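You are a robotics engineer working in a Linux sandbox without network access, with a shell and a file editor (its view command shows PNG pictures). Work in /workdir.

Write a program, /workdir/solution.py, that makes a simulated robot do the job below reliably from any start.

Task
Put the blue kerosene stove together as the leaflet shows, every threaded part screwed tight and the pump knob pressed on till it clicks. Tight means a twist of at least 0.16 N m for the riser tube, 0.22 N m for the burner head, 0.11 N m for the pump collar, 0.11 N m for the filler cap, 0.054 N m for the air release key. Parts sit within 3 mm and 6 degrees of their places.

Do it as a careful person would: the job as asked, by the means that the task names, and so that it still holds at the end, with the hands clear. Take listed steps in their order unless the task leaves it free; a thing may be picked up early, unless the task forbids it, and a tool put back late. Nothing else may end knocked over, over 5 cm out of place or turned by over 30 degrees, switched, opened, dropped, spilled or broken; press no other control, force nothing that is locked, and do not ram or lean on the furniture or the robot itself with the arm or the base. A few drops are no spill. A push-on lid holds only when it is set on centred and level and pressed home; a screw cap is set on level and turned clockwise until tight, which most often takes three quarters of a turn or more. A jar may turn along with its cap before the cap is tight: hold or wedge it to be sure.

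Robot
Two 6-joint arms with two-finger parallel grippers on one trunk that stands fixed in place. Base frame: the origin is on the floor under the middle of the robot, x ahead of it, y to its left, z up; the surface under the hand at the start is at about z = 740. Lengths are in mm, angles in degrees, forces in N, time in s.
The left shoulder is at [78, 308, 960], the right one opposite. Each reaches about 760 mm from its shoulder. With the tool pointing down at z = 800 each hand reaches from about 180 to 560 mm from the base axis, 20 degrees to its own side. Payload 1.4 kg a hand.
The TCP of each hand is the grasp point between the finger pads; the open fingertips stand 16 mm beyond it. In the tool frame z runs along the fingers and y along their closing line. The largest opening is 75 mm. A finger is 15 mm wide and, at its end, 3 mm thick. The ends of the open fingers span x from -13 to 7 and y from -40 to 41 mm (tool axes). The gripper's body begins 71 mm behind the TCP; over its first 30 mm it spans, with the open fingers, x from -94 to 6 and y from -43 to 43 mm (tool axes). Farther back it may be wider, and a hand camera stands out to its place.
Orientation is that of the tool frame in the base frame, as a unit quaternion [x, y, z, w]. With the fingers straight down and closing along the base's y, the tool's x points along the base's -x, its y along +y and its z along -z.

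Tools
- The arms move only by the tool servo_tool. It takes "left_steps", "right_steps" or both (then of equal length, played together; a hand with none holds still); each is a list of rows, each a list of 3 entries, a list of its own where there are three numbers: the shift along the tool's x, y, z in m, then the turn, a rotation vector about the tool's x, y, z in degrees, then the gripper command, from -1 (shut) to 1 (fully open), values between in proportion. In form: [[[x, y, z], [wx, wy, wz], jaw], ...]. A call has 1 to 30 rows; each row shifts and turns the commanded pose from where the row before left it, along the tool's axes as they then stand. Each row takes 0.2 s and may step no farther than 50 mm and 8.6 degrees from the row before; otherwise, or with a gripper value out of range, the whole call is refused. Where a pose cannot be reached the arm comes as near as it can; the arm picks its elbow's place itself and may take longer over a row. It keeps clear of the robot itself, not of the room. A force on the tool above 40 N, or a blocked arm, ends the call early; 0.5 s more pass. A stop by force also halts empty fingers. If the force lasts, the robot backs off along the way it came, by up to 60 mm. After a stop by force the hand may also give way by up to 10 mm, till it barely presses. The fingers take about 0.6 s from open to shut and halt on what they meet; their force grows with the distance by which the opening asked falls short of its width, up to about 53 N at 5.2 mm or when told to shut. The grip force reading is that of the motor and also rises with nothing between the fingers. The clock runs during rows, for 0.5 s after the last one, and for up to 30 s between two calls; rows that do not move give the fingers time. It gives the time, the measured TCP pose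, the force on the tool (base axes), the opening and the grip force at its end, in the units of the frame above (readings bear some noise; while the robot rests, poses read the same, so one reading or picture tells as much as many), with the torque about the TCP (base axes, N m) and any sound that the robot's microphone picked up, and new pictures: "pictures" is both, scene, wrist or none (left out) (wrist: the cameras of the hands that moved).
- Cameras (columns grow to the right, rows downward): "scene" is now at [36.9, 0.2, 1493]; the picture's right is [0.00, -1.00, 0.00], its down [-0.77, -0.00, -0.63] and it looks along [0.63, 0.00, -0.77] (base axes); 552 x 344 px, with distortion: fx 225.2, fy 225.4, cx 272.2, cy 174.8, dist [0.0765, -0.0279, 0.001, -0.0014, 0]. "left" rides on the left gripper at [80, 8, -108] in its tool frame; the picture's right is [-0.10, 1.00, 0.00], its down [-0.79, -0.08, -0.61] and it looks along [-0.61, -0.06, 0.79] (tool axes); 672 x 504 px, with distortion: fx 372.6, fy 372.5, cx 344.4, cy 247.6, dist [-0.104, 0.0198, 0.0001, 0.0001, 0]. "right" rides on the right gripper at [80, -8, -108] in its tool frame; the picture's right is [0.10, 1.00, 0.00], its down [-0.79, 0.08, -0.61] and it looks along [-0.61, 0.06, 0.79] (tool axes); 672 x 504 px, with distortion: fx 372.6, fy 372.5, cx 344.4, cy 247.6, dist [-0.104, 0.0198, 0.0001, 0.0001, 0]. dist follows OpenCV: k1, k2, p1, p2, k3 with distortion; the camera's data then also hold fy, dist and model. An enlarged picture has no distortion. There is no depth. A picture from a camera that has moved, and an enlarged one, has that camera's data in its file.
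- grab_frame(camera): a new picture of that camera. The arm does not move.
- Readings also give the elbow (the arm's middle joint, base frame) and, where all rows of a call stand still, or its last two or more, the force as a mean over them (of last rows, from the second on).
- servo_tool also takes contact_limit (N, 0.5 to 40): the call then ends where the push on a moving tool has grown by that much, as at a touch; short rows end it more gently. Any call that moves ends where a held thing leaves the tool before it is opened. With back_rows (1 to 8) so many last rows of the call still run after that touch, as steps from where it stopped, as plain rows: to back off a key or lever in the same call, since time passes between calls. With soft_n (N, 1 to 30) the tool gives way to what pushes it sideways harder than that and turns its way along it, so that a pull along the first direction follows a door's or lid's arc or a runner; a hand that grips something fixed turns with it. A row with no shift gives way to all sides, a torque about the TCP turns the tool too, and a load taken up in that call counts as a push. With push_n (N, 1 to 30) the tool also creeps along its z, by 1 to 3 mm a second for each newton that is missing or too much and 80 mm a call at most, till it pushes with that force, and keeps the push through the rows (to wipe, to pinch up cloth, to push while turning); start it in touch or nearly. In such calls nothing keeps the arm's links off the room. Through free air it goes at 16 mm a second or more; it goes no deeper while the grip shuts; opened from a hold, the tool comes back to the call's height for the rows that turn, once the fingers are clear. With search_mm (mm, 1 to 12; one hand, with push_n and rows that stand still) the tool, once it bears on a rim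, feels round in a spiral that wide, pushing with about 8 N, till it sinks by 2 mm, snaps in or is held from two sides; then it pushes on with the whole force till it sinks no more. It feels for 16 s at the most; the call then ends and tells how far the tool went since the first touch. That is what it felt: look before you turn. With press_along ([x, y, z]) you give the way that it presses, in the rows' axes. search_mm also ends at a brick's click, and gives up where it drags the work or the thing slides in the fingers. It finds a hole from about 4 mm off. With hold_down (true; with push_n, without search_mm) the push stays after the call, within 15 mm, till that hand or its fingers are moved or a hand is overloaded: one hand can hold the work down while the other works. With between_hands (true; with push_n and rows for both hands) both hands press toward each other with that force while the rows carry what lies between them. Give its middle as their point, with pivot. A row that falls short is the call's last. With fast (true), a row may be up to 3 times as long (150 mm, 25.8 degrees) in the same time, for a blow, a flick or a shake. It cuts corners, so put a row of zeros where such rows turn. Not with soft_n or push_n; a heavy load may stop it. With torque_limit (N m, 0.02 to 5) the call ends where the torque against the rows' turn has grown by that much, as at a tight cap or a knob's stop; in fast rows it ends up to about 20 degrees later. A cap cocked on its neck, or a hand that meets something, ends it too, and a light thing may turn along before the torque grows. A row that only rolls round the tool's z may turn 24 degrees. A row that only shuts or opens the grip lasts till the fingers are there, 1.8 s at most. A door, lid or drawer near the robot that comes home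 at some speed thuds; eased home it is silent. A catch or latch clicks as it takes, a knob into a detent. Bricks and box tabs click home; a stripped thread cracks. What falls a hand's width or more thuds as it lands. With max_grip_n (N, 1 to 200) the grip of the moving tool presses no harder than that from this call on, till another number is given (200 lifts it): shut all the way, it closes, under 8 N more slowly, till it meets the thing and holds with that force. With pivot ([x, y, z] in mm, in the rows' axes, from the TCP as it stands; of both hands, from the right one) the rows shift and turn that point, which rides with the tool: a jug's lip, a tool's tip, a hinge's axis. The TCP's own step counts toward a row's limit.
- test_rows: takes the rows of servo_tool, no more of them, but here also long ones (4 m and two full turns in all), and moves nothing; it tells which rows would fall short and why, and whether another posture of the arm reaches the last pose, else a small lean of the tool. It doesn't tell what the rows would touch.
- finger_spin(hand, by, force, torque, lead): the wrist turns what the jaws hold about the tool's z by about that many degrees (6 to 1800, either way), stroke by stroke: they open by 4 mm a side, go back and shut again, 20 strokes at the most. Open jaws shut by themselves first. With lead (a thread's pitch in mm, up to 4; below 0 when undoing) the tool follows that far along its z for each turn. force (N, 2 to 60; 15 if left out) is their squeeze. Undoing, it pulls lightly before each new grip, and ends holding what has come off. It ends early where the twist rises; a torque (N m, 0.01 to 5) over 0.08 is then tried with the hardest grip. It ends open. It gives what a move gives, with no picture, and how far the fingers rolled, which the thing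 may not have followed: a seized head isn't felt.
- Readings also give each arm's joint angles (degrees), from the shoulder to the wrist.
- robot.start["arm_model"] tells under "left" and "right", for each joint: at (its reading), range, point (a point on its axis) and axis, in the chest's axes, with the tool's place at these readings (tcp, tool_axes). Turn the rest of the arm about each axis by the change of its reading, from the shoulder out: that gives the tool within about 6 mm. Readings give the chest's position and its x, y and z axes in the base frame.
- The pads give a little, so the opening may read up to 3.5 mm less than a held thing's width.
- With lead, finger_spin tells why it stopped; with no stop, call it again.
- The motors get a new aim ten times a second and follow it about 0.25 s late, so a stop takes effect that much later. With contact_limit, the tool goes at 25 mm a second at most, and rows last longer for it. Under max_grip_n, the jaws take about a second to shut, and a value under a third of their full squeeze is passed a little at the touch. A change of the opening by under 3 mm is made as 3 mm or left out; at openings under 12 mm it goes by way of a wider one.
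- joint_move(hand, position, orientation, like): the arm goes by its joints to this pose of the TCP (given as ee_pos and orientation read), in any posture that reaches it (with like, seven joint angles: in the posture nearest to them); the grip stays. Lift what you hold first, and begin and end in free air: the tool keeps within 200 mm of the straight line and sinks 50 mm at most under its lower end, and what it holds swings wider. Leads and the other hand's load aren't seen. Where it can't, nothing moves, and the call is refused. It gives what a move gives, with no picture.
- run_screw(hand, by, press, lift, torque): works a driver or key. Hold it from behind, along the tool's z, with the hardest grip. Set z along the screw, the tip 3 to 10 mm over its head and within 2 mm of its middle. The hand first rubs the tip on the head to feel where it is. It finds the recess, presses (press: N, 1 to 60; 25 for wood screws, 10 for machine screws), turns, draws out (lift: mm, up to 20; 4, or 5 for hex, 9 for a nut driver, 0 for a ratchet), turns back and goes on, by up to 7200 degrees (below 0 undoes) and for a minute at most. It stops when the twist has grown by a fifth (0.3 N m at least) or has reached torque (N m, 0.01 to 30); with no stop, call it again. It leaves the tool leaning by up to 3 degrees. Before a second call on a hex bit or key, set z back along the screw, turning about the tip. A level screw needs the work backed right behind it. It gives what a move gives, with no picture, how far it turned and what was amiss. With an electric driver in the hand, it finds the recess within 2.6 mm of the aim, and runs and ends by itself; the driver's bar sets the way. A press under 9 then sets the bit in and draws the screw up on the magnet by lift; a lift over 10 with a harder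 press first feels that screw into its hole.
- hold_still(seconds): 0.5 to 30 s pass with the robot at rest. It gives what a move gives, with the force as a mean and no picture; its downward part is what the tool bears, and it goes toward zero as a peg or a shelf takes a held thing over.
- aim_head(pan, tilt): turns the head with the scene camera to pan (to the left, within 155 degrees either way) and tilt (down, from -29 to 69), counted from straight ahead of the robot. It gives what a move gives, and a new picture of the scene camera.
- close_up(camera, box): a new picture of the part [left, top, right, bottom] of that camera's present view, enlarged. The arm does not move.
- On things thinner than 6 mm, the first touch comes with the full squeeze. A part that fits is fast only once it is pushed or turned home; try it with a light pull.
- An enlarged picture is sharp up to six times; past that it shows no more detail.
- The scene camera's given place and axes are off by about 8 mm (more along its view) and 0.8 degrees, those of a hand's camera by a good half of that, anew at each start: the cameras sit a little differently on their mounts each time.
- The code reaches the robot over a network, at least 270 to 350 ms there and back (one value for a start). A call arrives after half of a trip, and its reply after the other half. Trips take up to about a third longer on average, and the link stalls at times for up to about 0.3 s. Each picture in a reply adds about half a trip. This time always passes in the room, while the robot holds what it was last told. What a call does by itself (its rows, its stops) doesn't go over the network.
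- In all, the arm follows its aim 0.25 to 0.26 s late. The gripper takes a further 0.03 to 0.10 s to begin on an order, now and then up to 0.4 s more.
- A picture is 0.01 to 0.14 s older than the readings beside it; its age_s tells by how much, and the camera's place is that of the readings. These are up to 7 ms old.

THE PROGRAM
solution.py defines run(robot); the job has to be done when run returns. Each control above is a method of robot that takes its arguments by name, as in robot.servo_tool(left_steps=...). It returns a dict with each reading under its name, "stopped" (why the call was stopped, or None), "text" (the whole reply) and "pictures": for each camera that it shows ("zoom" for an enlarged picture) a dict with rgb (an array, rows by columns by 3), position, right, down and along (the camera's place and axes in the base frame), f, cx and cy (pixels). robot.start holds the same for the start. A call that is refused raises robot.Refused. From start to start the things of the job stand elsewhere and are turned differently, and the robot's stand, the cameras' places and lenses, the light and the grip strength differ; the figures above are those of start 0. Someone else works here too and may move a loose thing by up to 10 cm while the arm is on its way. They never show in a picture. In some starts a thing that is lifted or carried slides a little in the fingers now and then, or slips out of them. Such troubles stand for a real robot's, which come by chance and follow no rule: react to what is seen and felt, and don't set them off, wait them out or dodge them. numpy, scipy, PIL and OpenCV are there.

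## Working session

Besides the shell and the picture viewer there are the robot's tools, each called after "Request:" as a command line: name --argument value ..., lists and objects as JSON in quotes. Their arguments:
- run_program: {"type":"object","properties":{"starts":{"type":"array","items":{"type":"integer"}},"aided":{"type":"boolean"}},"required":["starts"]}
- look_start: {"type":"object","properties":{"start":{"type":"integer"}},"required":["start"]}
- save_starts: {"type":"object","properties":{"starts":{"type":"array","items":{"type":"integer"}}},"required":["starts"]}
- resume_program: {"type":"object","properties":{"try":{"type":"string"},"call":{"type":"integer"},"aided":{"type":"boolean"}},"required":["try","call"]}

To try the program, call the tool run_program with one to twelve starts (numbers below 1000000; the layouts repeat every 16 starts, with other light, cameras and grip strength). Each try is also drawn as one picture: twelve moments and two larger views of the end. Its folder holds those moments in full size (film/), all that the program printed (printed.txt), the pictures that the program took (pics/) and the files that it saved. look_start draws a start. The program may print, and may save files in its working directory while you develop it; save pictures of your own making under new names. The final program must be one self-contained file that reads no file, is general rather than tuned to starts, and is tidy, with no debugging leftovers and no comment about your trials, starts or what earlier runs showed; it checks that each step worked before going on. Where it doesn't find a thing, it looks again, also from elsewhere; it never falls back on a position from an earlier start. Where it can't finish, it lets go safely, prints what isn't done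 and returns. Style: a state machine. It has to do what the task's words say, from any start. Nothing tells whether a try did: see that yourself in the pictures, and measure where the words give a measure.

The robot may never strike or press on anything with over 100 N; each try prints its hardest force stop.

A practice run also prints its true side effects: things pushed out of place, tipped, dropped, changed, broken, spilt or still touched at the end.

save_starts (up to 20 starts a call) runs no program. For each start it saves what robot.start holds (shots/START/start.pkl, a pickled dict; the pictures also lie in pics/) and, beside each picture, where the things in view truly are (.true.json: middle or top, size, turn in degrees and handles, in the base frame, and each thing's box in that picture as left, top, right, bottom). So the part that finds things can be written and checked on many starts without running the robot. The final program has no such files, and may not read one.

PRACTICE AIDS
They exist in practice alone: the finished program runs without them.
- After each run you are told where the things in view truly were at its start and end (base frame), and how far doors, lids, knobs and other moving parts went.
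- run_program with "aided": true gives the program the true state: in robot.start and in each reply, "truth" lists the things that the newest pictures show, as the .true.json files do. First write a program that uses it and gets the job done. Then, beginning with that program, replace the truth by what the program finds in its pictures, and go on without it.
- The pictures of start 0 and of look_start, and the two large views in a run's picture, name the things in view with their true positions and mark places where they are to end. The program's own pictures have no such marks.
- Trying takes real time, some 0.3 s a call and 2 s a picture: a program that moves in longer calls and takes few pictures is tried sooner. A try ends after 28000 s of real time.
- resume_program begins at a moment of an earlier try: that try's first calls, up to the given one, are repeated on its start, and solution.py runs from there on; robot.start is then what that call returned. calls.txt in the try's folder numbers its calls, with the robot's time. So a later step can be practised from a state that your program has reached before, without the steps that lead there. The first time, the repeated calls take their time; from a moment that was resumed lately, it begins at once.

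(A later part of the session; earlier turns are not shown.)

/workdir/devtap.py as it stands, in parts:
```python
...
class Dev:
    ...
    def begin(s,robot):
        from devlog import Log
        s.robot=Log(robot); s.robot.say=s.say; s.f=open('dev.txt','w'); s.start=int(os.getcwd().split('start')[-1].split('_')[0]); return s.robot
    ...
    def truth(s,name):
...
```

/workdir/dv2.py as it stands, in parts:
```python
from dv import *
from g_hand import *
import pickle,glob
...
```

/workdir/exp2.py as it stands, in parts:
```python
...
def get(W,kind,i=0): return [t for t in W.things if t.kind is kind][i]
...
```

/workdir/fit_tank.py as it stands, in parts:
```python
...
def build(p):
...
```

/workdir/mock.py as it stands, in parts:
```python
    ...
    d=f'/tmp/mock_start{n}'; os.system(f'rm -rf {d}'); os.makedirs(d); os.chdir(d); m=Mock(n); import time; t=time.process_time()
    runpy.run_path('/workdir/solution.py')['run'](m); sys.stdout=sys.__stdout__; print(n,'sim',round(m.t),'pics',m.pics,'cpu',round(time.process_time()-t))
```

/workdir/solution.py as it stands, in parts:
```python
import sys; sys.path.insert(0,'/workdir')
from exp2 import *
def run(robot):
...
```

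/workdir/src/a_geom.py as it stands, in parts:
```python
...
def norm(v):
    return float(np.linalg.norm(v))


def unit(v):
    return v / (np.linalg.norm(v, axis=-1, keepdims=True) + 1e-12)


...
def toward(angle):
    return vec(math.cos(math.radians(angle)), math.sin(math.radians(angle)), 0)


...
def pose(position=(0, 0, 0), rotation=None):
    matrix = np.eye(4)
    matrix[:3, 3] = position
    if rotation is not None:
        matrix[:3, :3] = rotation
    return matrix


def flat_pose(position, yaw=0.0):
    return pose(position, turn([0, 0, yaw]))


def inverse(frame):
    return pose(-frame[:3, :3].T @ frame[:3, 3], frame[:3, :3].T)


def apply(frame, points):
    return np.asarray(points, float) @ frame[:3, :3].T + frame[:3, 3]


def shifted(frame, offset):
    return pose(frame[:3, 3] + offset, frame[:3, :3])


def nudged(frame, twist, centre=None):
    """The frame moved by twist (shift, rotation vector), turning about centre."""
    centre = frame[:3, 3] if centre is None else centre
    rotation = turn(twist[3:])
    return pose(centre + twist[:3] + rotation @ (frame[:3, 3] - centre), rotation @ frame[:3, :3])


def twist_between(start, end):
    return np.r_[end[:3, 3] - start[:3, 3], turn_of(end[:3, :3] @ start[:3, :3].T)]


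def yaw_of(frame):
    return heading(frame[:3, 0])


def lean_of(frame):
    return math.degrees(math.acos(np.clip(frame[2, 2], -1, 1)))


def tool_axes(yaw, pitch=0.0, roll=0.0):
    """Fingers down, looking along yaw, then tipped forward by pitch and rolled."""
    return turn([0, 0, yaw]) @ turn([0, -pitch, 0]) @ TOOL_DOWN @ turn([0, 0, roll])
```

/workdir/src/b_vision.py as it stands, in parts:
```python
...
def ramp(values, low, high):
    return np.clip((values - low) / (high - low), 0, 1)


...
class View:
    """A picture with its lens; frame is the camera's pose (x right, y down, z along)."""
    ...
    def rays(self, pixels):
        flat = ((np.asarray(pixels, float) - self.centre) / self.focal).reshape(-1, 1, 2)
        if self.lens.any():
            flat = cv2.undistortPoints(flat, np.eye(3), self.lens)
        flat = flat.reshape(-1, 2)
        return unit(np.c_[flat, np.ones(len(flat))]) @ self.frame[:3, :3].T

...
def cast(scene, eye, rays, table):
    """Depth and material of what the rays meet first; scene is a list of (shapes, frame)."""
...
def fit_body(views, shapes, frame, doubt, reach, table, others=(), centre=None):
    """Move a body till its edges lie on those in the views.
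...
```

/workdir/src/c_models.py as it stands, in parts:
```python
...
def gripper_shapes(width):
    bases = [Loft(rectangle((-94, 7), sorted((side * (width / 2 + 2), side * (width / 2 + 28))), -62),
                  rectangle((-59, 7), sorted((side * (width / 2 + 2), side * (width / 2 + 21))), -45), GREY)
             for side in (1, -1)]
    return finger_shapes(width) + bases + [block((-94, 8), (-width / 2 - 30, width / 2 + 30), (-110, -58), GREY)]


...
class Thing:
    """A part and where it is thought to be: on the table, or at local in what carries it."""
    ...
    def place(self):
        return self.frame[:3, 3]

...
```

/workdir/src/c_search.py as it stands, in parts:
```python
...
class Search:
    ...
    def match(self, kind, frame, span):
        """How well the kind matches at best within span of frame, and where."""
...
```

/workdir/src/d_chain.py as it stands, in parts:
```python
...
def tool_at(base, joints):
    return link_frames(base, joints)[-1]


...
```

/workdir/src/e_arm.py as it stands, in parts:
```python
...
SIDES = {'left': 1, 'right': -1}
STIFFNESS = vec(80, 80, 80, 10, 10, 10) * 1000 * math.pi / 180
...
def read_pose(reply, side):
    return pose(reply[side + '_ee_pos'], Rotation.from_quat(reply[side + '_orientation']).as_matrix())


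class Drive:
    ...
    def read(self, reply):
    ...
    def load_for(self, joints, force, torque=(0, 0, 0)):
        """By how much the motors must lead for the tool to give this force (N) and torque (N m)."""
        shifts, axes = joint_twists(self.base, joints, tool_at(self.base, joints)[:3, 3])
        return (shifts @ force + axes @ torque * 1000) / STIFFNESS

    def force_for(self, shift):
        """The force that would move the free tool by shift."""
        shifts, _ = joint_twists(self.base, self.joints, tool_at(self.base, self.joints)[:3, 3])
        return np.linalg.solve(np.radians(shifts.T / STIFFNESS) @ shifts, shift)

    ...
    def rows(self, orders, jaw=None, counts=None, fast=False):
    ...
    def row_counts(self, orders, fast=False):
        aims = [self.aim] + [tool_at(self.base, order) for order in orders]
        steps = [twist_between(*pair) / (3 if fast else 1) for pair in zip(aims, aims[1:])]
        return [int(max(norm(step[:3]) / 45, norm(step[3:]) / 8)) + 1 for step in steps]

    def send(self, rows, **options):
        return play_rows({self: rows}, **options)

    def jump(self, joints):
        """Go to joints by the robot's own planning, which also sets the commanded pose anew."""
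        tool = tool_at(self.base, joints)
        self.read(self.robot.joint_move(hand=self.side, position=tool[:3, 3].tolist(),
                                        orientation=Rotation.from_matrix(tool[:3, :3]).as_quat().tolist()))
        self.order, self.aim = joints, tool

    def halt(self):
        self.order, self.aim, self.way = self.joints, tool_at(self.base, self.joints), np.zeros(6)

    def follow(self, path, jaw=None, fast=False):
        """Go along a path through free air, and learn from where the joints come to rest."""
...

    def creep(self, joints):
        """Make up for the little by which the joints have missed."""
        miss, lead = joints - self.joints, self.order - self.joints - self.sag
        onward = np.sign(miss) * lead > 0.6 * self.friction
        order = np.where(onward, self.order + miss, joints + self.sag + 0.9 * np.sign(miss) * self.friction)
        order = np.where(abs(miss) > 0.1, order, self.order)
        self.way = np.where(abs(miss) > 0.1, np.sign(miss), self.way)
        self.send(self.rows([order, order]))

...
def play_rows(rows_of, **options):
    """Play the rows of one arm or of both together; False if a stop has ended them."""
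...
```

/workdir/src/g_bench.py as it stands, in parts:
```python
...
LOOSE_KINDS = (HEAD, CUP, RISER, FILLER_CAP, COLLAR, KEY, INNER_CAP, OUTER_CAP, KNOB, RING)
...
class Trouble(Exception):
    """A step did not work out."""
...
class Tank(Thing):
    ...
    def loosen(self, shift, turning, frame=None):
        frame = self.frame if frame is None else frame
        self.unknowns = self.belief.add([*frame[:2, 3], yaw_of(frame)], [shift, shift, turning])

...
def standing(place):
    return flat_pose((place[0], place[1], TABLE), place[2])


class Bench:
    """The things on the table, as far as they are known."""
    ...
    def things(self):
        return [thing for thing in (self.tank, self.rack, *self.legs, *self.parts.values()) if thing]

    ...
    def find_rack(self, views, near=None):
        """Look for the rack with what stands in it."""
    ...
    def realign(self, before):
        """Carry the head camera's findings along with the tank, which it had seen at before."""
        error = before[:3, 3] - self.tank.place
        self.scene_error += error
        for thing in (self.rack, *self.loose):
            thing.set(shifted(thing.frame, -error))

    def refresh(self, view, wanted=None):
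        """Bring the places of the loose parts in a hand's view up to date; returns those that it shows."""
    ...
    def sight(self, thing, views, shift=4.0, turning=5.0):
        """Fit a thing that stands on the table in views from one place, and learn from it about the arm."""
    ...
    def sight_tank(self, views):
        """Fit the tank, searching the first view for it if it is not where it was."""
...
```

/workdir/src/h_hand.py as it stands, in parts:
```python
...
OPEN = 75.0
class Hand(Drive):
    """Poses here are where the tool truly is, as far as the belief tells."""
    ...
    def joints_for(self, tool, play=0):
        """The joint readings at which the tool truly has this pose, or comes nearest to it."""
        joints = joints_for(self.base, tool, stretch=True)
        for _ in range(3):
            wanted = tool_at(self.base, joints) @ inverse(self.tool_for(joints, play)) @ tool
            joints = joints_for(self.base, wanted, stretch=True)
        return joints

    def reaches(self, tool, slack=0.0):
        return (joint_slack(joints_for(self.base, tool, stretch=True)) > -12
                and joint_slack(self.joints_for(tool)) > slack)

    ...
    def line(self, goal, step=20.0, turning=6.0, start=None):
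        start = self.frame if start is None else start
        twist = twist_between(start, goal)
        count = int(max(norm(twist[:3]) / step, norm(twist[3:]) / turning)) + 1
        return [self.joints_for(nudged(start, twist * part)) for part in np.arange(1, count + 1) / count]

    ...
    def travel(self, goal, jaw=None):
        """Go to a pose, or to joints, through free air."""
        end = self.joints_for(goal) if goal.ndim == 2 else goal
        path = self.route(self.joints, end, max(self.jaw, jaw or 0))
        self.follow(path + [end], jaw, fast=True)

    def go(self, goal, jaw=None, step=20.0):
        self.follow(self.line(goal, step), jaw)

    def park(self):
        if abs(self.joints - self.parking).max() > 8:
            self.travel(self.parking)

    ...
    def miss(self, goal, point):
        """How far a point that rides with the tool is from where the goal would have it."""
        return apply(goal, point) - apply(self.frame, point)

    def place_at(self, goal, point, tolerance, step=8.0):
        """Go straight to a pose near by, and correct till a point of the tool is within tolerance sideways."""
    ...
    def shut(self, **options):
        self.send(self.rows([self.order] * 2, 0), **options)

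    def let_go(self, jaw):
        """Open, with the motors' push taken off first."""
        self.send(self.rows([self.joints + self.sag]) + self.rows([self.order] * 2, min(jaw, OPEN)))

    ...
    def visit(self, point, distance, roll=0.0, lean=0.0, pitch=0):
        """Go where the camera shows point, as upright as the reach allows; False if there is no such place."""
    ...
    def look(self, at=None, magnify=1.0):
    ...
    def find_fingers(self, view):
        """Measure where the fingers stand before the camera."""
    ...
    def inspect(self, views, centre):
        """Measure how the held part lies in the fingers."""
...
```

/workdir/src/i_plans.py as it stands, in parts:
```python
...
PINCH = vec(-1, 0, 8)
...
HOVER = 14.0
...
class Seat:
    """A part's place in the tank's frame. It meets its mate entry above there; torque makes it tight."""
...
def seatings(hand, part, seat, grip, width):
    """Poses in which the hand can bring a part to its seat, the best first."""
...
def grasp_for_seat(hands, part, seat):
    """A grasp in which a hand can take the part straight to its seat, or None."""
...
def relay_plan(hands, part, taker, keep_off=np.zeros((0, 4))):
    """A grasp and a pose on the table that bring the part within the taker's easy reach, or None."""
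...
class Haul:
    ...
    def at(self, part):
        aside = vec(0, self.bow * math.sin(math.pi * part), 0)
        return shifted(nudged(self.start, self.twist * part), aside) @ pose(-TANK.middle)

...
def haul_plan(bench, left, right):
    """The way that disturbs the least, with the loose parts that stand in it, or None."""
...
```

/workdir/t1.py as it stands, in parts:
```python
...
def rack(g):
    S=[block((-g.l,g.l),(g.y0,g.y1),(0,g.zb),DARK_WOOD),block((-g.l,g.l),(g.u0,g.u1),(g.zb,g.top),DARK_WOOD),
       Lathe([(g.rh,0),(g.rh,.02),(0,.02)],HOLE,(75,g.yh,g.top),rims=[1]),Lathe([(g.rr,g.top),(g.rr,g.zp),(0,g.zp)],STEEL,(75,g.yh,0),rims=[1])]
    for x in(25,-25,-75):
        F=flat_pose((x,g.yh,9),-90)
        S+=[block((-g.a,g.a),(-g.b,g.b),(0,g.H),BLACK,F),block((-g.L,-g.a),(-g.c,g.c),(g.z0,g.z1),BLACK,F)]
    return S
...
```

```bash
cd /workdir; cat > src/j_skills.py <<'E'
from i_plans import *


# ---------------------------------------------------------------------------
# Taking, putting down and hauling
# ---------------------------------------------------------------------------

class Lost(Trouble):
    """A thing is not where it was thought to be."""


def sight_before_grasp(grasp):
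    """Go before the part and look at it; False if it has moved so far that the grasp must be chosen anew."""
    hand, part, planned = grasp.hand, grasp.thing, grasp.tool
    bench = hand.bench
    hand.travel(grasp.before(grasp.back), grasp.jaw)
    view = hand.look()
    if part.carrier is bench.rack:
        found = bench.sight(bench.rack, [view], 6) or bench.find_rack([view], bench.rack.place) and bench.sight(bench.rack, [view])
    else:
        found = part in bench.refresh(view, part) and bench.sight(part, [view])
    if not found:
        raise Lost(f'the {part.kind.name} is not in sight')
    change = twist_between(planned, grasp.tool)
    DEV.say('before', hand.side, part.kind.name, grasp.pitch, hand.joints[5], change)  # dev
    return norm(change[:3]) < 20 and norm(change[3:]) < 15 and hand.reaches(grasp.tool)


def check_hold(hand, width):
    if not -4.5 < hand.width - width < 2.5:
        raise Lost(f'the fingers stand at {hand.width} mm instead of {width}')


def take(grasp):
    hand, part, lifted = grasp.hand, grasp.thing, grasp.lifted
    start = hand.frame @ inverse(grasp.tool)
    hand.follow(hand.line(grasp.before(grasp.back - 14), 8))
    hand.place_at(grasp.tool, PINCH, 2.0, 10)
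    hand.shut()
    DEV.say('shut', hand.width, hand.miss(grasp.tool, PINCH))  # dev
    check_hold(hand, grasp.width)
    slip = twist_between(pose(PINCH), inverse(hand.frame) @ grasp.tool @ pose(PINCH)) * vec(1, 0, 1, 0, 1, 0)
    lifted = shifted(hand.frame, lifted[:3, 3] - grasp.tool[:3, 3])
    part.local, part.carrier = nudged(inverse(grasp.local), slip, PINCH), hand
    hand.go(lifted, step=12)
    check_hold(hand, grasp.width)


def withdraw(hand, distance=50.0):
    """Back away from what stands between the open fingers."""
    ways = (shifted(hand.frame, distance * UP), hand.frame @ pose(-distance * UP))
    hand.go(next((tool for tool in ways if hand.reaches(tool)), ways[-1]), step=14)


def put_down(grasp, spot):
    hand, part = grasp.hand, grasp.thing
    hand.travel(shifted(spot, 35 * UP) @ inverse(part.local))
    check_hold(hand, grasp.width)
    hand.press(hand.line(shifted(spot, 8 * UP) @ inverse(part.local), 12)
               + hand.line(shifted(spot, -2 * UP) @ inverse(part.local), 4, start=shifted(spot, 8 * UP) @ inverse(part.local)), 1.0)
    part.set(standing([*part.place[:2], yaw_of(part.frame)]))
    hand.let_go(grasp.width + 20)
    withdraw(hand, grasp.back - 5)
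    DEV.say('put', part.kind.name, part.place, DEV.truth(part.kind.name))  # dev


def play_together(orders_of, jaw=None):
    counts = np.max([hand.row_counts(orders) for hand, orders in orders_of.items()], 0)
    return play_rows({hand: hand.rows(orders, jaw, counts) for hand, orders in orders_of.items()})


def grip_tank(bench, haul):
    for hand, local in haul.grips.items():
        hand.travel(bench.tank.frame @ local @ pose(-45 * UP), 45)
        if not bench.sight_tank([hand.look()]) or norm(bench.tank.place - haul.at(0)[:3, 3]) > 15:
            raise Lost('the tank is not where it was')
        hand.place_at(bench.tank.frame @ local, PINCH, 2.5, 12)
    play_together({hand: [hand.order] * 2 for hand in haul.grips}, 0)
    DEV.say('tank grips', [hand.width for hand in haul.grips])  # dev


def drag_tank(bench, haul):
    """Slide the tank along its way with both hands, each pulling as hard as it must to keep up."""
    grips = {hand: inverse(haul.at(0)) @ hand.frame for hand in haul.grips}
    forces = {hand: vec(0, 0, 1 if hand.sign > 0 else 5) for hand in grips}

    def tool(hand, part):
        return shifted(haul.at(part), 2 * UP) @ grips[hand]
    done = 0.0
    for step in range(24):
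        misses = {hand: hand.miss(tool(hand, done), PINCH) for hand in grips}
        worst = max(norm(miss) for miss in misses.values())
        if min(hand.width for hand in grips) < 8 or done == 1 and (worst < 12 or step > 18):
            break
        ahead = min(1.0, done + np.clip(60 - 2 * worst, 0, min(48, 12 + 12 * step)) / haul.length)
        orders = {}
        for hand, force in forces.items():
            force += 0.7 * hand.force_for(misses[hand])
            force[:] = np.r_[force[:2] * min(1, 10 / (norm(force[:2]) + 1e-9)), np.clip(force[2], -2, 14)]
            path = [hand.joints_for(tool(hand, part)) for part in np.linspace(done, ahead, 5)[1:]]
            orders[hand] = [joints + hand.sag + hand.load_for(joints, force) for joints in path]
        going = play_together(orders)
        DEV.say('drag', float(ahead), list(forces.values()), list(misses.values()), DEV.truth('tank'))  # dev
        if not going:
            break
        done = ahead
    play_together({hand: np.linspace(hand.order, hand.joints_for(shifted(hand.frame, -2 * UP)) + hand.sag, 5)[1:]
                   for hand in grips})
    held = [hand.frame @ inverse(grip) for hand, grip in grips.items() if hand.width > 8]
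    bench.tank.loosen(10, 4, held[0] if held else None)


def release_tank(hands):
    play_together({hand: [hand.joints + hand.sag] * 3 for hand in hands}, 50)
    for hand in hands:
        withdraw(hand, 60)


# ---------------------------------------------------------------------------
# Fitting a held part to the stove
# ---------------------------------------------------------------------------

class Fitting:
    """The work of one hand on one part at its seat; goal is where the part has to go, as last measured."""

    def __init__(self, grasp, seat):
        self.hand, self.part, self.width, self.seat = grasp.hand, grasp.thing, grasp.width, seat
        self.bench = self.hand.bench
        goals = seatings(self.hand, self.part, seat, self.part.local, self.width)
        if not goals:
            raise Trouble(f'the seat of the {seat.kind.name} is out of reach')
        self.goal = goals[0]
        self.sweep = 15.0 * (len(goals) - 1)
        self.grip = self.part.local

    def tool(self, height, turned=0.0):
        return self.goal @ flat_pose(height * UP, -turned) @ inverse(self.grip)

    @property
    def offset(self):
        """Where the part's foot is, counted from its seat."""
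        return apply(self.hand.frame, self.grip[:3, 3]) - self.goal[:3, 3]

    def measure(self):
        """Find the part and the tank in the same pictures."""
        hand, tank = self.hand, self.bench.tank
        check_hold(hand, self.width)
        wide, near = hand.look(), hand.look(self.part.place + 5 * UP, 1.5 if self.part.kind.reach > 45 else 2.2)
        if not hand.inspect([wide, near], PINCH):
            raise Trouble(f'the {self.part.kind.name} does not show in the fingers')
        self.grip, yaw = self.part.local, yaw_of(self.goal) - yaw_of(tank.frame)
        fit = self.bench.sight_tank([wide, near])
        if not fit:
            raise Trouble('the tank is not in sight')
        seen = hand.frame @ inverse(wide.tool) @ fit.frame
        self.goal = seen @ flat_pose(self.seat.local[:3, 3], yaw)
        self.note('measured')  # dev

    def note(self, word):  # dev
        DEV.say(word, self.offset, lean_of(self.hand.frame @ self.grip), self.hand.width, DEV.truth(self.part.kind.name)[-3:])  # dev

    def hover(self):
        self.hand.travel(self.tool(self.seat.entry + HOVER))
        self.measure()

    def lower(self, height, force, step=2.5):
        self.hand.press(self.hand.line(self.tool(height), step), force)
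        self.note(f'lower {height:.0f} {force}')  # dev

    def insert(self):
        hand, entry = self.hand, self.seat.entry
        hand.place_at(self.tool(entry + 5), self.grip[:3, 3], 0.7, 4)
        self.measure()
        hand.place_at(self.tool(entry + 3), self.grip[:3, 3], 0.5, 4)
        self.lower(max(entry - 7, 0), 0.0)
        if self.offset[2] > max(entry - 4, 1):
            self.measure()
            for force in (0.6, 1.2, 2.0):
                hand.stir(force)
                self.note(f'stir {force}')  # dev
                if self.offset[2] < max(entry - 4, 1):
                    break
        if self.offset[2] < max(entry - 4, 1) or self.seat.torque:
            self.lower(0, 2.0, 4)
            if self.offset[2] > 2:
                hand.stir(1.2)
                self.note('stir')  # dev
            return True

    def turn(self, start, end, height, force):
        """Turn the tool about the seat's axis; returns the twist that holds it back at the end (N m)."""
        hand = self.hand
        path = [hand.joints_for(self.tool(height, angle)) for angle in np.linspace(start, end, int(abs(end - start) / 15) + 1)[1:]]
        hand.press(path, force, fast=True)
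        return (path[-1] - hand.joints)[5] * STIFFNESS[5] / 1000

    def screw(self):
        hand, kind = self.hand, self.part.kind
        step = kind.period or 15
        stroke = min(self.sweep, 195) // step * step
        if DEV.start % 2:  # dev
            hand.read(hand.robot.finger_spin(hand=hand.side, by=1080, torque=1.4 * self.seat.torque, lead=1.0)); hand.halt(); self.note('spun'); return True  # dev
        hand.shut(max_grip_n=15)
        for count in range(7):
            height = self.offset[2]
            stops = np.linspace(0, stroke, int(stroke / 61) + 2)
            for start, end in zip(stops, stops[1:]):
                twist = self.turn(start, end, height, 2.0)
                self.note(f'turn {count} {end:.0f} {twist:.2f} {hand.reply[hand.side + "_wrist_torque"][2]}')  # dev
                if twist > 1.4 * self.seat.torque + 0.06:
                    return True
            height = self.offset[2]
            hand.let_go(2 * kind.radius + 14)
            self.turn(stroke, 0, height, 0.0)
            hand.shut()
            check_hold(hand, self.width)

    def leave(self):
        """Let go, back away and see whether the part sits in its place."""
        hand, part, bench = self.hand, self.part, self.bench
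        yaw = yaw_of(hand.frame @ self.grip) - yaw_of(bench.tank.frame)
        part.local, part.carrier = flat_pose(self.seat.local[:3, 3], yaw), bench.tank
        hand.let_go(self.width + 12)
        withdraw(hand, 45)
        hand.send(hand.rows([hand.order] * 2, OPEN), max_grip_n=200)
        wide, near = hand.look(), hand.look(apply(part.frame, part.kind.middle), 1.5 if part.kind.reach > 45 else 2.2)
        tank = bench.sight_tank([wide, near])
        if tank:
            others = wide.gripper + [(thing.kind.shapes, tank.frame @ inverse(bench.tank.frame) @ thing.frame)
                                     for thing in bench.things if thing is not part]
            fit = fit_body([wide, near], part.kind.shapes, tank.frame @ part.local, [2, 2, 6, 2, 2, 5], 8, TABLE, others)
            DEV.say('SITS', part.kind.name, twist_between(part.local, inverse(tank.frame) @ fit.frame), fit.support, DEV.truth(part.kind.name))  # dev
E
python3 - <<'E'
p='/workdir/src/e_arm.py'; s=open(p).read()
s=s.replace('''    def creep(self, joints):''','''    def press(self, path, force, fast=False):
        """Go along a path on which the tool may meet something, and end pressing down with force."""
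        orders = self.orders(path + path[-1:])
        shares = np.ones(len(orders)) if fast else ramp(np.arange(len(orders)), len(orders) - 3, len(orders) - 1)
        load = self.load_for(path[-1], -force * UP)
        return self.send(self.rows([order + share * load for order, share in zip(orders, shares)], fast=fast), fast=fast)

    def stir(self, force):
        """Urge the tool sideways with this force in all directions in turn, keeping its downward push."""
        wrist, start = vec(0, 0, 0, 1, 1, 0), self.order
        middle = start - self.way * self.friction * wrist
        loads = [self.load_for(self.joints, force * toward(angle)) for angle in range(0, 720, 60)]
        orders = [middle + load + np.tanh(load / (0.3 * force)) * self.friction * wrist for load in loads]
        self.send(self.rows(orders + [middle]))
        self.way *= 1 - wrist

    def creep(self, joints):''')
open(p,'w').write(s)
E
cat > src/k_job.py <<'E'
from j_skills import *


# ---------------------------------------------------------------------------
# The job, as a state machine
# ---------------------------------------------------------------------------

SEATS = [Seat(RISER, pose(30.7 * UP), 8.3, 0.16),
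         Seat(CUP, pose(76 * UP), 11.7),
         Seat(HEAD, pose(78 * UP), 9.7, 0.22),
         Seat(INNER_CAP, pose(110.7 * UP), 13.3),
         Seat(OUTER_CAP, pose(110.7 * UP), 18),
         *(Seat(LEG, SOCKETS[index] @ pose(-33.8 * UP), 33.8) for index in (0, 2, 1)),
         Seat(RING, pose(153.4 * UP), 10.5),
         Seat(FILLER_CAP, pose(NECK - 10 * UP), 10, 0.11),
         Seat(KEY, pose(NECK + 6.8 * UP), 7.2, 0.054),
         Seat(PLUNGER, pose(BARREL - 45 * UP), 45),
         Seat(COLLAR, pose(BARREL - 10 * UP), 64, 0.11),
         Seat(KNOB, pose(BARREL + 44 * UP), 10)]


class Job:
    def __init__(self, robot):
        self.bench = Bench(robot)
        self.left, self.right = self.hands = [Hand(robot, side, self.bench) for side in SIDES]
        self.seats = list(SEATS)

    def use(self, hand):
        """Get the other hand out of this one's way."""
        for other in self.hands:
            if other is not hand:
                other.park()
        return hand

    def survey(self):
        for hand in self.hands:
            hand.jump(hand.parking)
        for aim in HEAD_AIMS:
            self.bench.survey(aim)
            if self.bench.rack and len(self.bench.loose) == len(LOOSE_KINDS):
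                return self.calibrate
        return self.calibrate

    def look_round(self, hand, views):
        point = apply(self.bench.tank.frame, TANK.middle)
        for distance, roll, lean, pitch in views:
            if self.use(hand).visit(point, distance, roll, lean, pitch):
                view = hand.look()
                self.bench.sight_tank([view])
                self.bench.refresh(view)

    def calibrate(self):
        before = self.bench.tank.frame
        for hand in self.hands:
            hand.travel(pose((330, hand.sign * 300, 985), tool_axes(0)), 50)
            hand.find_fingers(hand.look())
            point = apply(self.bench.tank.frame, TANK.middle)
            for distance, roll in ((330, 0), (300, -hand.sign * 50)):
                if self.use(hand).visit(point, distance, roll):
                    self.bench.sight_tank([hand.look()])
        self.bench.realign(before)
        return self.clear_way

    def relay(self, part, taker, keep_off=np.zeros((0, 4))):
        for _ in range(4):
            plan = relay_plan(self.hands, part, taker, keep_off)
            if not plan:
                raise Trouble(f'the {part.kind.name} is out of reach')
            self.use(plan[0].hand)
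            if sight_before_grasp(plan[0]):
                take(plan[0])
                return put_down(*plan)

    def clear_way(self):
        self.haul, in_way = haul_plan(self.bench, *self.hands)
        DEV.say('haul', self.haul.at(1)[:2, 3], self.haul.bow, [part.kind.name for part in in_way])  # dev
        if not in_way:
            return self.move_tank
        part = min(in_way, key=lambda part: norm(part.place - self.right.base))
        self.relay(part, self.left if part.kind is RING else self.right, self.haul.swept)
        return self.clear_way

    def move_tank(self):
        grip_tank(self.bench, self.haul)
        drag_tank(self.bench, self.haul)
        release_tank(self.hands)
        for hand in self.hands:
            self.look_round(hand, ((270, -80, 0, 0), (250, 0, 0, 10), (270, 80, 0, 0)))
        DEV.say('tank', self.bench.tank.place, yaw_of(self.bench.tank.frame), DEV.truth('tank'))  # dev
        return self.fetch

    def fetch(self):
        if not self.seats:
            return None
        seat, bench = self.seats[0], self.bench
        DEV.say('=====', seat.kind.name)  # dev
        parts = [leg for leg in bench.legs if leg.carrier is bench.rack] if seat.kind is LEG else [bench.parts[seat.kind]]
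        grasp = next(filter(None, (grasp_for_seat(self.hands, part, seat) for part in parts)), None)
        if not grasp:
            self.relay(parts[0], self.left if seat.kind is RING else self.right)
            return self.fetch
        self.use(grasp.hand)
        if not sight_before_grasp(grasp):
            return self.fetch
        take(grasp)
        self.grasp = grasp
        return self.fit

    def fit(self):
        fitting = Fitting(self.grasp, self.seats[0])
        fitting.hover()
        fitting.insert()
        if fitting.seat.torque:
            fitting.screw()
        fitting.leave()
        self.seats.pop(0)
        return self.fetch


def run(robot):
    robot = DEV.begin(robot)  # dev
    job = Job(robot)
    state = job.survey
    while state:
        try:
            state = state()
        except Exception as trouble:  # dev
            import traceback; DEV.say('TROUBLE', repr(trouble), '' if isinstance(trouble, Trouble) else traceback.format_exc())  # dev
            if state not in (job.fetch, job.fit): break  # dev
            for hand in job.hands:  # dev
                if hand.held: hand.held.set(pose((0, 0, 0))); hand.go(shifted(hand.frame, 30 * UP)); hand.travel(pose((260, hand.sign * 520, 800), tool_axes(hand.sign * 40)))  # dev
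                hand.let_go(OPEN); withdraw(hand)  # dev
            job.seats.pop(0); state = job.fetch  # dev
E
cat > build.py <<'E'
"python3 build.py [final] : src/*.py -> solution.py"
import sys,glob,re
final=len(sys.argv)>1
out=[] if final else ["import sys; sys.path.insert(0,'/workdir')\n"]
for f in sorted(glob.glob('/workdir/src/*.py')):
    L=[l for l in open(f) if not re.match(r'from [a-z]_\w+ import \*',l) and not(final and l.rstrip().endswith('# dev'))]
    out.append(''.join(L).strip('\n')+'\n\n\n')
s=re.sub(r'\n{4,}','\n\n\n',''.join(out)).rstrip()+'\n'
s=re.sub(r'\n\n\n(    def |    @)',r'\n\n\1',s)
open('/workdir/solution.py','w').write(s); compile(s,'solution.py','exec'); print(s.count('\n'),'lines')
E
python3 build.py; python3 -m pyflakes solution.py 2>&1 | head
```

```text
1892 lines
python3.13: No module named pyflakes
```

```bash
cd /workdir; cat > mock.py <<'E'
"kinematic stand-in for the robot with drawn pictures, to catch slips of the pen before a real run"
import sys,os,pickle,json,glob,runpy,time; sys.path[:0]=['/workdir','/workdir/src']
from h_hand import *
class Refused(Exception): pass
COL=np.array([(40,45,55),(110,84,60),(45,75,125),(125,98,42),(130,128,120),(150,150,150),(40,38,36),(170,50,42),(50,50,48),(12,12,12),(70,50,40)],np.float32)
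class Mock:
    Refused=Refused
    def __init__(s,n):
        s.start=pickle.load(open(f'/workdir/shots/{n%16}/start.pkl','rb')); s.t=0; s.pics=0; tr={}
        for f in glob.glob(f'/workdir/shots/{n%16}/pics/*.true.json'): tr.update({t['name']:t for t in json.load(open(f))['things']})
        t=tr['stove tank']; s.tank=Thing(TANK,standing([*(vec(*t['centre'])-68.3*toward(t['yaw']))[:2],t['yaw']]))
        t=tr['stove leg rack']; rk=flat_pose(vec(*t['centre'][:2],740)-12.4*toward(t['yaw']+90),t['yaw'])
        s.things=[s.tank,Thing(RACK,rk),Thing(PLUNGER,rk@RACK_PLUNGER)]+[Thing(LEG,rk@l) for l in RACK_LEGS]
        for k in LOOSE_KINDS:
            t=tr.get(k.name,dict(centre=(450,-420),yaw=0)); s.things.append(Thing(k,flat_pose((*t['centre'][:2],740),t['yaw'])))
        s.r={k:v for k,v in s.start.items() if k!='pictures'}; s.T={h:read_pose(s.start,h) for h in SIDES}
        s.mount={h:inverse(s.T[h])@View(s.start['pictures'][h]).told for h in SIDES}; s.held={h:None for h in SIDES}; s.head=(0,50.7); s.spin=0
    def step(s,h,jaw):
        T=s.T[h]; w=37.5*(jaw+1)
        if s.held[h] and w>s.held[h][2]:
            t=s.held[h][0]; s.held[h]=None
            if t.place[2]<743: t.set(standing([*t.place[:2],yaw_of(t.frame)]))
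        if not s.held[h] and w<1:
            P=apply(T,(0,0,8)); c=[(norm(apply(t.frame,f[:3,3])-P),t,wd) for t in s.things for f,wd in t.kind.holds]
            c+=[(norm(apply(s.tank.frame,p)-P),s.tank,20) for p in (SOCKETS[2][:3,3]-12*UP,BARREL-7*UP)]
            d,t,wd=min(c,key=lambda x:x[0])
            if d<9: s.held[h]=(t,inverse(T)@t.frame,wd)
        if s.held[h]: t,g,w=s.held[h]; t.set(T@g); w-=1.5
        s.r[h+'_grip_width']=w
    def servo_tool(s,fast=False,**k):
        n=0
        for h,sg in SIDES.items():
            if len(k.get(h+'_steps',[]))>30: raise Refused('long')
            for sh,w,j in k.get(h+'_steps',[]):
                m=3 if fast else 1
                if norm(sh)>.05*m or norm(w)>8.6*m or abs(j)>1: raise Refused(str((sh,w,j)))
                s.C=getattr(s,'C',dict(s.T)); s.C[h]=s.C[h]@pose(np.array(sh)*1000,turn(w)); n=len(k[h+'_steps'])
                B=vec(59.9,300*sg-.1,960.1); q=joints_for(B,s.T[h],True); o=joints_for(B,s.C[h],True)-vec(0,0,-.5,.3,0,0)
                if s.held[h] and s.held[h][0] is s.tank: q=o
                else: q=np.clip(q,o-USUAL_FRICTION,o+USUAL_FRICTION)
                s.T[h]=tool_at(B,q); s.step(h,j)
            q=joints_for(vec(59.9,300*sg-.1,960.1),s.T[h],True)*[-sg,1,1,1,sg,-sg]+[0,0,0,0,90,0]
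            s.r[h+'_joint angles']=list(np.insert(q,2,0)); s.r[h+'_ee_pos']=list(s.T[h][:3,3]); s.r[h+'_orientation']=list(Rotation.from_matrix(s.T[h][:3,:3]).as_quat())
        s.t+=.85+.2*n; s.r['time_s']=round(s.t,1); s.r['stopped']=None; s.r['text']=''; return dict(s.r)
    def finger_spin(s,**k): return s.servo_tool()
    def joint_move(s,hand,position,orientation):
        s.C=getattr(s,'C',dict(s.T)); s.C[hand]=s.T[hand]=pose(position,Rotation.from_quat(orientation).as_matrix()); return s.servo_tool()
    def picture(s,camera,box=None):
        s.t+=.5; s.pics+=1; p=dict(s.start['pictures'][camera])
        F=s.T[camera]@s.mount[camera] if camera in SIDES else pose(p['position'],turn([0,0,s.head[0]])@turn([0,s.head[1],0])@np.array([[0,0,1],[-1,0,0],[0,-1,0]]))
        p.update(position=F[:3,3],right=F[:3,0],down=F[:3,1],along=F[:3,2]); H,W=p['rgb'].shape[:2]
        if box:
            m=W/(box[2]-box[0]); p.update(f=p['f']*m,fy=p['f']*m,cx=(p['cx']-box[0])*m,cy=(p['cy']-box[1])*m,dist=[0]*5)
        v=View(p); rays=v.rays(np.stack(np.meshgrid(np.arange(W),np.arange(H)),-1))
        d,m=cast([(t.kind.shapes,t.frame) for t in s.things]+([(gripper_shapes(s.r[camera+'_grip_width']),s.T[camera])] if camera in SIDES else []),v.eye,rays,TABLE)
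        P=(rays*np.minimum(d,3000)[:,None]).reshape(H,W,3); n=unit(np.cross(np.gradient(P,axis=0),np.gradient(P,axis=1)))
        p['rgb']=np.clip(COL[m].reshape(H,W,3)*(0.8+0.3*n@unit(vec(-.3,.4,1)))[...,None],0,255).astype(np.uint8); return p
    def aim_head(s,pan,tilt): s.head=pan,tilt; return dict(s.r,pictures={'scene':s.picture('scene')})
    def grab_frame(s,camera): return {'pictures':{camera:s.picture(camera)}}
    def close_up(s,camera,box): return {'pictures':{'zoom':s.picture(camera,box)}}
for n in map(int,sys.argv[1:]):
    d=f'/workdir/runs/mock_start{n}'; os.system(f'rm -rf {d}'); os.makedirs(d); os.chdir(d); m=Mock(n); t=time.process_time()
    runpy.run_path('/workdir/solution.py')['run'](m); sys.stdout=sys.__stdout__; print(n,'sim',round(m.t),'pics',m.pics,'cpu',round(time.process_time()-t))
E
sed -i 's/from g_hand import \*/from j_skills import */' dv2.py
export OMP_NUM_THREADS=1; timeout 570 python3 mock.py 2; grep -v "^[^ ]* [^ ]* [^ ]* \(turn\|drag\|place_at\)" runs/mock_start2/dev.txt | cut -c1-200 | head -60
```

```text
7s c10 p10 left fingers [-.10 -.03 .20] .93
10s c12 p11 sight tank 103.8 [-.18 1.2 -.00 -.05 .23 .05] .94 370
13s c14 p12 sight tank 17.5 [-.66 -1.7 -.13 .35 -.19 -.21] .94 377
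15s c16 p13 right fingers [-.13 -.00 .21] .95
23s c19 p14 sight tank 96.7 [-3.0 .31 -.40 .00 .17 .04] .94 355
25s c21 p15 sight tank 17.5 [-.49 2.5 .42 -.12 -.22 .14] .95 359
25s c21 p15 haul [310.0 75.0] 0 (riser tube priming cup)
28s c23 p16 refresh ((er cap .99 5) (r tube .97 5) (ng cup .97 4))
28s c23 p16 sight riser tube 6.0 [.43 -.35 -1.0 .11 -.07 1.3] .92 85
28s c23 p16 before right riser tube 0 -25.5 [-.71 3.9 .00 .00 .00 1.2]
34s c26 p16 shut 23.9 [.81 .55 -.20]
44s c31 p16 put riser tube [320.5 -249.9 740.0] -
44s c31 p16 haul [330.0 55.0] 0 (inner burner cap priming cup)
46s c33 p17 refresh ((er cap .98 6) (ng cup .97 4))
46s c33 p17 sight priming cup 6.0 [.93 .32 -1.2 .02 .07 .20] .92 94
46s c33 p17 before right priming cup 0 -11.7 [1.8 -3.9 .00 .00 .00 .00]
51s c36 p17 shut 48.7 [.67 .20 -.15]
62s c41 p17 put priming cup [295.9 -372.4 740.0] -
62s c41 p17 haul [310.0 75.0] 0 ()
67s c43 p18 sight tank 6.5 [.23 2.2 -.80 -.36 .14 .17] .96 394
75s c47 p19 sight tank 7.3 [-.51 -1.7 .48 .04 .03 -.20] .96 340
78s c49 p19 tank grips (18.5 .00)
92s c56 p20 sight tank 40.7 [-11.9 3.5 -.64 .19 .04 -.74] .92 329
92s c56 p20 refresh ()
95s c58 p21 sight tank 5 [-.27 -.24 .10 -.10 .07 .27] .94 383
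95s c58 p21 refresh ((er cap .97 2))
98s c60 p22 sight tank 5 [.65 -.83 .17 -.19 -.37 .13] .96 328
98s c60 p22 refresh ()
108s c63 p23 sight tank 7.8 [-.99 2.0 -.21 .33 .02 -.08] .96 265
108s c63 p23 refresh ()
111s c65 p24 sight tank 5 [-.43 .53 -.56 -.21 -.07 .16] .94 418
111s c65 p24 refresh ()
114s c67 p25 sight tank 5 [.10 -.42 -.40 -.10 -.03 .01] .92 340
114s c67 p25 refresh ((er cap .98 1))
114s c67 p25 tank [575.2 127.1 740.0] -85.2 -
114s c67 p25 ===== riser tube
117s c69 p26 refresh ((collar .96 3) (r tube .98 4) (ng cup .98 4))
117s c69 p26 sight riser tube 6.0 [-.51 -.29 -.02 .01 .04 -.75] .92 75
117s c69 p26 before right riser tube 0 7.5 [-3.8 -2.4 .00 .00 .00 -.75]
123s c72 p26 shut 23.9 [.99 -.02 -.29]
132s c77 p26 put riser tube [320.1 -250.9 740.0] -
132s c77 p26 ===== riser tube
134s c79 p27 refresh ((collar .96 1) (r tube .97 0) (ng cup .98 2))
134s c79 p27 sight riser tube 6.0 [.65 .25 -.15 .03 .01 2.6] .92 73
134s c79 p27 before right riser tube 0 9.4 [.64 .23 .00 .00 .00 -.42]
139s c82 p27 shut 23.9 [1.5 .14 -.29]
148s c87 p27 put riser tube [320.0 -250.9 740.0] -
148s c87 p27 ===== riser tube
150s c89 p28 refresh ((collar .97 1) (r tube .97 0) (ng cup .98 0))
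150s c89 p28 sight riser tube 6.0 [-.07 .45 .03 -.01 .00 3.0] .92 75
150s c89 p28 before right riser tube 0 9.5 [-.07 .45 .00 .00 .00 -.04]
155s c92 p28 shut 23.9 [1.5 .03 -.28]
165s c97 p28 put riser tube [320.0 -250.6 740.0] -
165s c97 p28 ===== riser tube
166s c99 p29 refresh ((collar .96 1) (r tube .98 0) (ng cup .98 0))
166s c99 p29 sight riser tube 6.0 [.05 -.10 -.07 .04 .00 2.6] .92 75
166s c99 p29 before right riser tube 0 9.5 [.04 -.11 .00 .00 .00 -.47]
172s c102 p29 shut 23.9 [1.5 .03 -.27]
181s c107 p29 put riser tube [320.0 -250.7 740.0] -
181s c107 p29 ===== riser tube
```

```bash
cd /workdir; python3 - <<'E'
p='mock.py'; s=open(p).read()
s=s.replace("if d<9: s.held","if d<(30 if t is s.tank else 9): s.held").replace("if s.held[h]: t,g,w=s.held[h]; t.set(T@g); w-=1.5","if s.held[h]:\n            t,g,w=s.held[h]; w-=1.5\n            if t is not s.tank or h=='left': t.set(T@g)")
s=s.replace("s.t+=.85+.2*n;","s.t+=.85+.2*n; assert s.t<2500;")
open(p,'w').write(s)
p='src/k_job.py'; s=open(p).read()
s=s.replace("""DEV.truth('tank'))  # dev
        return self.fetch""","""DEV.truth('tank'))  # dev
        return self.fetch if norm(self.bench.tank.place - self.haul.at(1)[:3, 3]) < 20 else self.clear_way""")
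open(p,'w').write(s)
E
python3 build.py; export OMP_NUM_THREADS=1; timeout 570 python3 mock.py 2; grep  "=====\|TROUB\|before\|SITS\|File\|Error\|tank \[\|tight" runs/mock_start2/dev.txt | cut -c1-160 | head -70
```

```text
1892 lines
2 sim 1008 pics 112 cpu 292
28s c23 p16 before right riser tube 0 -25.5 [-.71 3.9 .00 .00 .00 1.2]
46s c33 p17 before right priming cup 0 -11.7 [1.8 -3.9 .00 .00 .00 .00]
127s c76 p25 tank [298.8 78.6 740.0] -91.4 -
127s c76 p25 ===== riser tube
131s c78 p26 before right riser tube 0 9.4 [.04 2.4 .00 .00 .00 2.4]
240s c138 p30 TROUBLE Lost('the fingers stand at 0.0 mm instead of 25.4') 
254s c144 p30 ===== priming cup
257s c147 p31 before right priming cup 0 -1.3 [.35 -1.1 .00 .00 .00 .00]
290s c172 p37 SITS priming cup [5.0 -2.5 -5.7 -.61 -1.2 .10] .96 -
290s c172 p37 ===== burner head
295s c174 p38 before right burner head 0 -4.1 [-2.6 .78 .00 .00 .00 .00]
419s c248 p44 SITS burner head [.35 -.81 -.28 -1.4 -.76 -.19] .02 -
419s c248 p44 ===== inner burner cap
425s c250 p45 before right inner burner cap 0 -38.1 [.19 .37 .00 .00 .00 -.00]
449s c268 p51 SITS inner burner cap [-.03 .98 -1.2 .34 .04 -.00] .14 -
449s c268 p51 ===== outer burner cap
454s c270 p52 before right outer burner cap 28 8.0 [-.02 .36 .00 -.00 .00 .00]
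465s c277 p54 TROUBLE Trouble('the tank is not in sight') 
479s c283 p54 ===== leg
484s c286 p55 before left leg 0 -66.5 [.54 -2.2 .00 .00 .00 1.9]
492s c291 p55 tight route -1
514s c307 p61 SITS leg [-2.0 -2.5 -4.5 -.71 .03 .04] .96 -
514s c307 p61 ===== leg
519s c309 p62 before left leg 0 20.6 [.13 -1.1 .00 .00 .00 -.18]
526s c313 p62 tight route -2
552s c333 p68 SITS leg [-7.4 -4.1 -1.1 -.02 1.6 -.13] .92 -
552s c333 p68 ===== leg
557s c335 p69 before left leg 10 31.6 [-.81 .86 .00 .00 .00 .18]
591s c360 p75 SITS leg [3.0 3.6 -11.2 4.5 .52 1.4] .36 -
591s c360 p75 ===== pot ring
596s c362 p76 before left pot ring 28 6.2 [-1.8 -2.3 .00 .00 .00 -1.2]
628s c386 p82 SITS pot ring [-9.1 -5.1 -5.6 -1.7 2.3 -.11] .84 -
628s c386 p82 ===== filler cap
634s c388 p83 before left filler cap 0 .77 [-2.2 -.75 .00 .00 .00 .00]
760s c463 p89 SITS filler cap [-1.1 1.4 5.2 -.08 -.06 .00] .05 -
760s c463 p89 ===== air release key
768s c466 p90 before right air release key 0 40.0 [-3.2 -1.3 .00 .00 .00 -2.9]
880s c529 p96 SITS air release key [.08 1.4 -6.0 -.66 2.8 -2.3] .03 -
880s c529 p96 ===== pump plunger
888s c532 p97 before left pump plunger 20 -5.0 [.14 -.37 .00 -.00 .00 .07]
917s c553 p103 SITS pump plunger [.01 -.46 -4.0 -.07 -.28 .00] .00 -
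917s c553 p103 ===== pump collar
925s c556 p104 before right pump collar 0 -2.2 [.10 .22 .00 .00 .00 .00]
965s c579 p108 TROUBLE Lost('the fingers stand at 18.5 mm instead of 32') 
977s c585 p108 ===== pump knob
982s c588 p109 before right pump knob 0 54.0 [-.18 .04 .00 .00 .00 .00]
1007s c607 p115 SITS pump knob [.12 .10 -3.8 -.03 -.38 -.01] .93 -
```

```bash
cd /workdir; python3 - <<'E'
p='src/k_job.py'; s=open(p).read()
s=s.replace("""        DEV.say('tank', self""","""        if DEV.start == 0: P = vec(781, -30, 790); self.right.visit(P, 330, 0, 0, 45); self.right.look(P, 2.5); DEV.say('leaflet')  # dev
        DEV.say('tank', self""")
open(p,'w').write(s)
E
python3 build.py
```

```text
1893 lines
```

Request:
run_program --starts '[0,4,19,21]' --aided true

```text
start 0: the simulator could not run this start; take another

start 4: the simulator could not run this start; take another

start 19: the program ran to its end; ended at 821 s after 388 calls; force stops 1, the hardest at 41 N; side effects: none; picture: runs/016_start19/film.png
truly, at the start (base frame, mm): stove tank middle [540.0, 37.0, 801.0], turned -92.0 degrees; priming cup middle [486.0, -247.0, 746.0], turned -85.0 degrees; inner burner cap middle [492.0, -185.0, 749.0], turned -72.0 degrees; outer burner cap middle [612.0, -199.0, 754.0], turned -90.0 degrees; stove leg middle [515.0, 400.0, 827.0], turned 154.0 degrees; stove leg middle [493.0, 356.0, 827.0], turned 154.0 degrees; stove leg middle [471.0, 311.0, 827.0], turned 154.0 degrees; pot ring middle [665.0, 354.0, 750.0], turned -76.0 degrees; pump plunger middle [436.0, 272.0, 800.0], turned -116.0 degrees; riser tube middle [421.0, -170.0, 769.0], turned -75.0 degrees; burner head middle [407.0, -235.0, 763.0], turned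 -109.0 degrees; pump collar middle [483.0, -321.0, 747.0], turned -63.0 degrees; pump knob middle [587.0, -301.0, 751.0], turned -83.0 degrees; filler cap middle [424.0, 492.0, 752.0], turned -105.0 degrees; air release key middle [403.0, -371.0, 751.0], turned -54.0 degrees; stove leg rack middle [480.0, 334.0, 759.0], turned -116.0 degrees
truly, at the end (base frame, mm): stove tank middle [343.0, -10.0, 801.0], turned -92.0 degrees; priming cup middle [384.0, 78.0, 757.0], turned -160.0 degrees; inner burner cap middle [246.0, -71.0, 751.0], turned -79.0 degrees; outer burner cap middle [343.0, 52.0, 816.0], turned -55.0 degrees; stove leg middle [411.0, 77.0, 773.0], turned -178.0 degrees; stove leg middle [318.0, 17.0, 763.0], turned -76.0 degrees; stove leg middle [417.0, 119.0, 744.0], turned 19.0 degrees; pot ring middle [328.0, 468.0, 775.0], turned -41.0 degrees; pump plunger middle [348.0, 437.0, 800.0], turned -171.0 degrees; burner head middle [226.0, -549.0, 760.0], turned -156.0 degrees; pump collar middle [301.0, -506.0, 747.0], turned -29.0 degrees; pump knob middle [287.0, -459.0, 753.0], turned 121.0 degrees; filler cap middle [423.0, 495.0, 752.0], turned -104.0 degrees; air release key middle [405.0, -370.0, 751.0], turned -54.0 degrees; stove leg rack middle [424.0, 436.0, 759.0], turned -171.0 degrees; small oil cup middle [486.0, -823.0, 756.0], turned -90.0 degrees

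start 21: the program ran to its end; ended at 905 s after 382 calls; force stops 0; side effects: pstove leg2 on the floor; picture: runs/016_start21/film.png
truly, at the start (base frame, mm): stove tank middle [539.0, -1.0, 801.0], turned -99.0 degrees; priming cup middle [384.0, -223.0, 746.0], turned -105.0 degrees; inner burner cap middle [566.0, -206.0, 749.0], turned -73.0 degrees; outer burner cap middle [460.0, -213.0, 754.0], turned -88.0 degrees; stove leg middle [496.0, 373.0, 827.0], turned -180.0 degrees; stove leg middle [496.0, 323.0, 827.0], turned -180.0 degrees; stove leg middle [496.0, 273.0, 827.0], turned -180.0 degrees; pot ring middle [666.0, 331.0, 750.0], turned -96.0 degrees; pump plunger middle [481.0, 223.0, 800.0], turned -90.0 degrees; riser tube middle [388.0, -134.0, 769.0], turned -84.0 degrees; burner head middle [464.0, -365.0, 763.0], turned -93.0 degrees; pump collar middle [594.0, -320.0, 747.0], turned -110.0 degrees; pump knob middle [589.0, -263.0, 751.0], turned -129.0 degrees; filler cap middle [590.0, 489.0, 752.0], turned -56.0 degrees; air release key middle [518.0, -492.0, 751.0], turned -111.0 degrees; stove leg rack middle [493.0, 298.0, 759.0], turned -90.0 degrees
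truly, at the end (base frame, mm): stove tank middle [319.0, -9.0, 801.0], turned -93.0 degrees; priming cup middle [292.0, 29.0, 757.0], turned -48.0 degrees; inner burner cap middle [213.0, -493.0, 749.0], turned -128.0 degrees; outer burner cap middle [269.0, -590.0, 754.0], turned 156.0 degrees; stove leg middle [303.0, 488.0, 744.0], turned -119.0 degrees; stove leg middle [271.0, 448.0, 763.0], turned 61.0 degrees; pot ring middle [666.0, 331.0, 750.0], turned -96.0 degrees; pump plunger middle [291.0, 560.0, 746.0], turned -29.0 degrees; riser tube middle [320.0, 104.0, 774.0], turned 5.0 degrees; burner head middle [288.0, 121.0, 770.0], turned 35.0 degrees; pump collar middle [623.0, -385.0, 747.0], turned -112.0 degrees; pump knob middle [626.0, 49.0, 752.0], turned 35.0 degrees; filler cap middle [264.0, -524.0, 752.0], turned 83.0 degrees; air release key middle [293.0, -139.0, 851.0], turned 43.0 degrees; stove leg rack middle [494.0, 299.0, 759.0], turned -90.0 degrees
```

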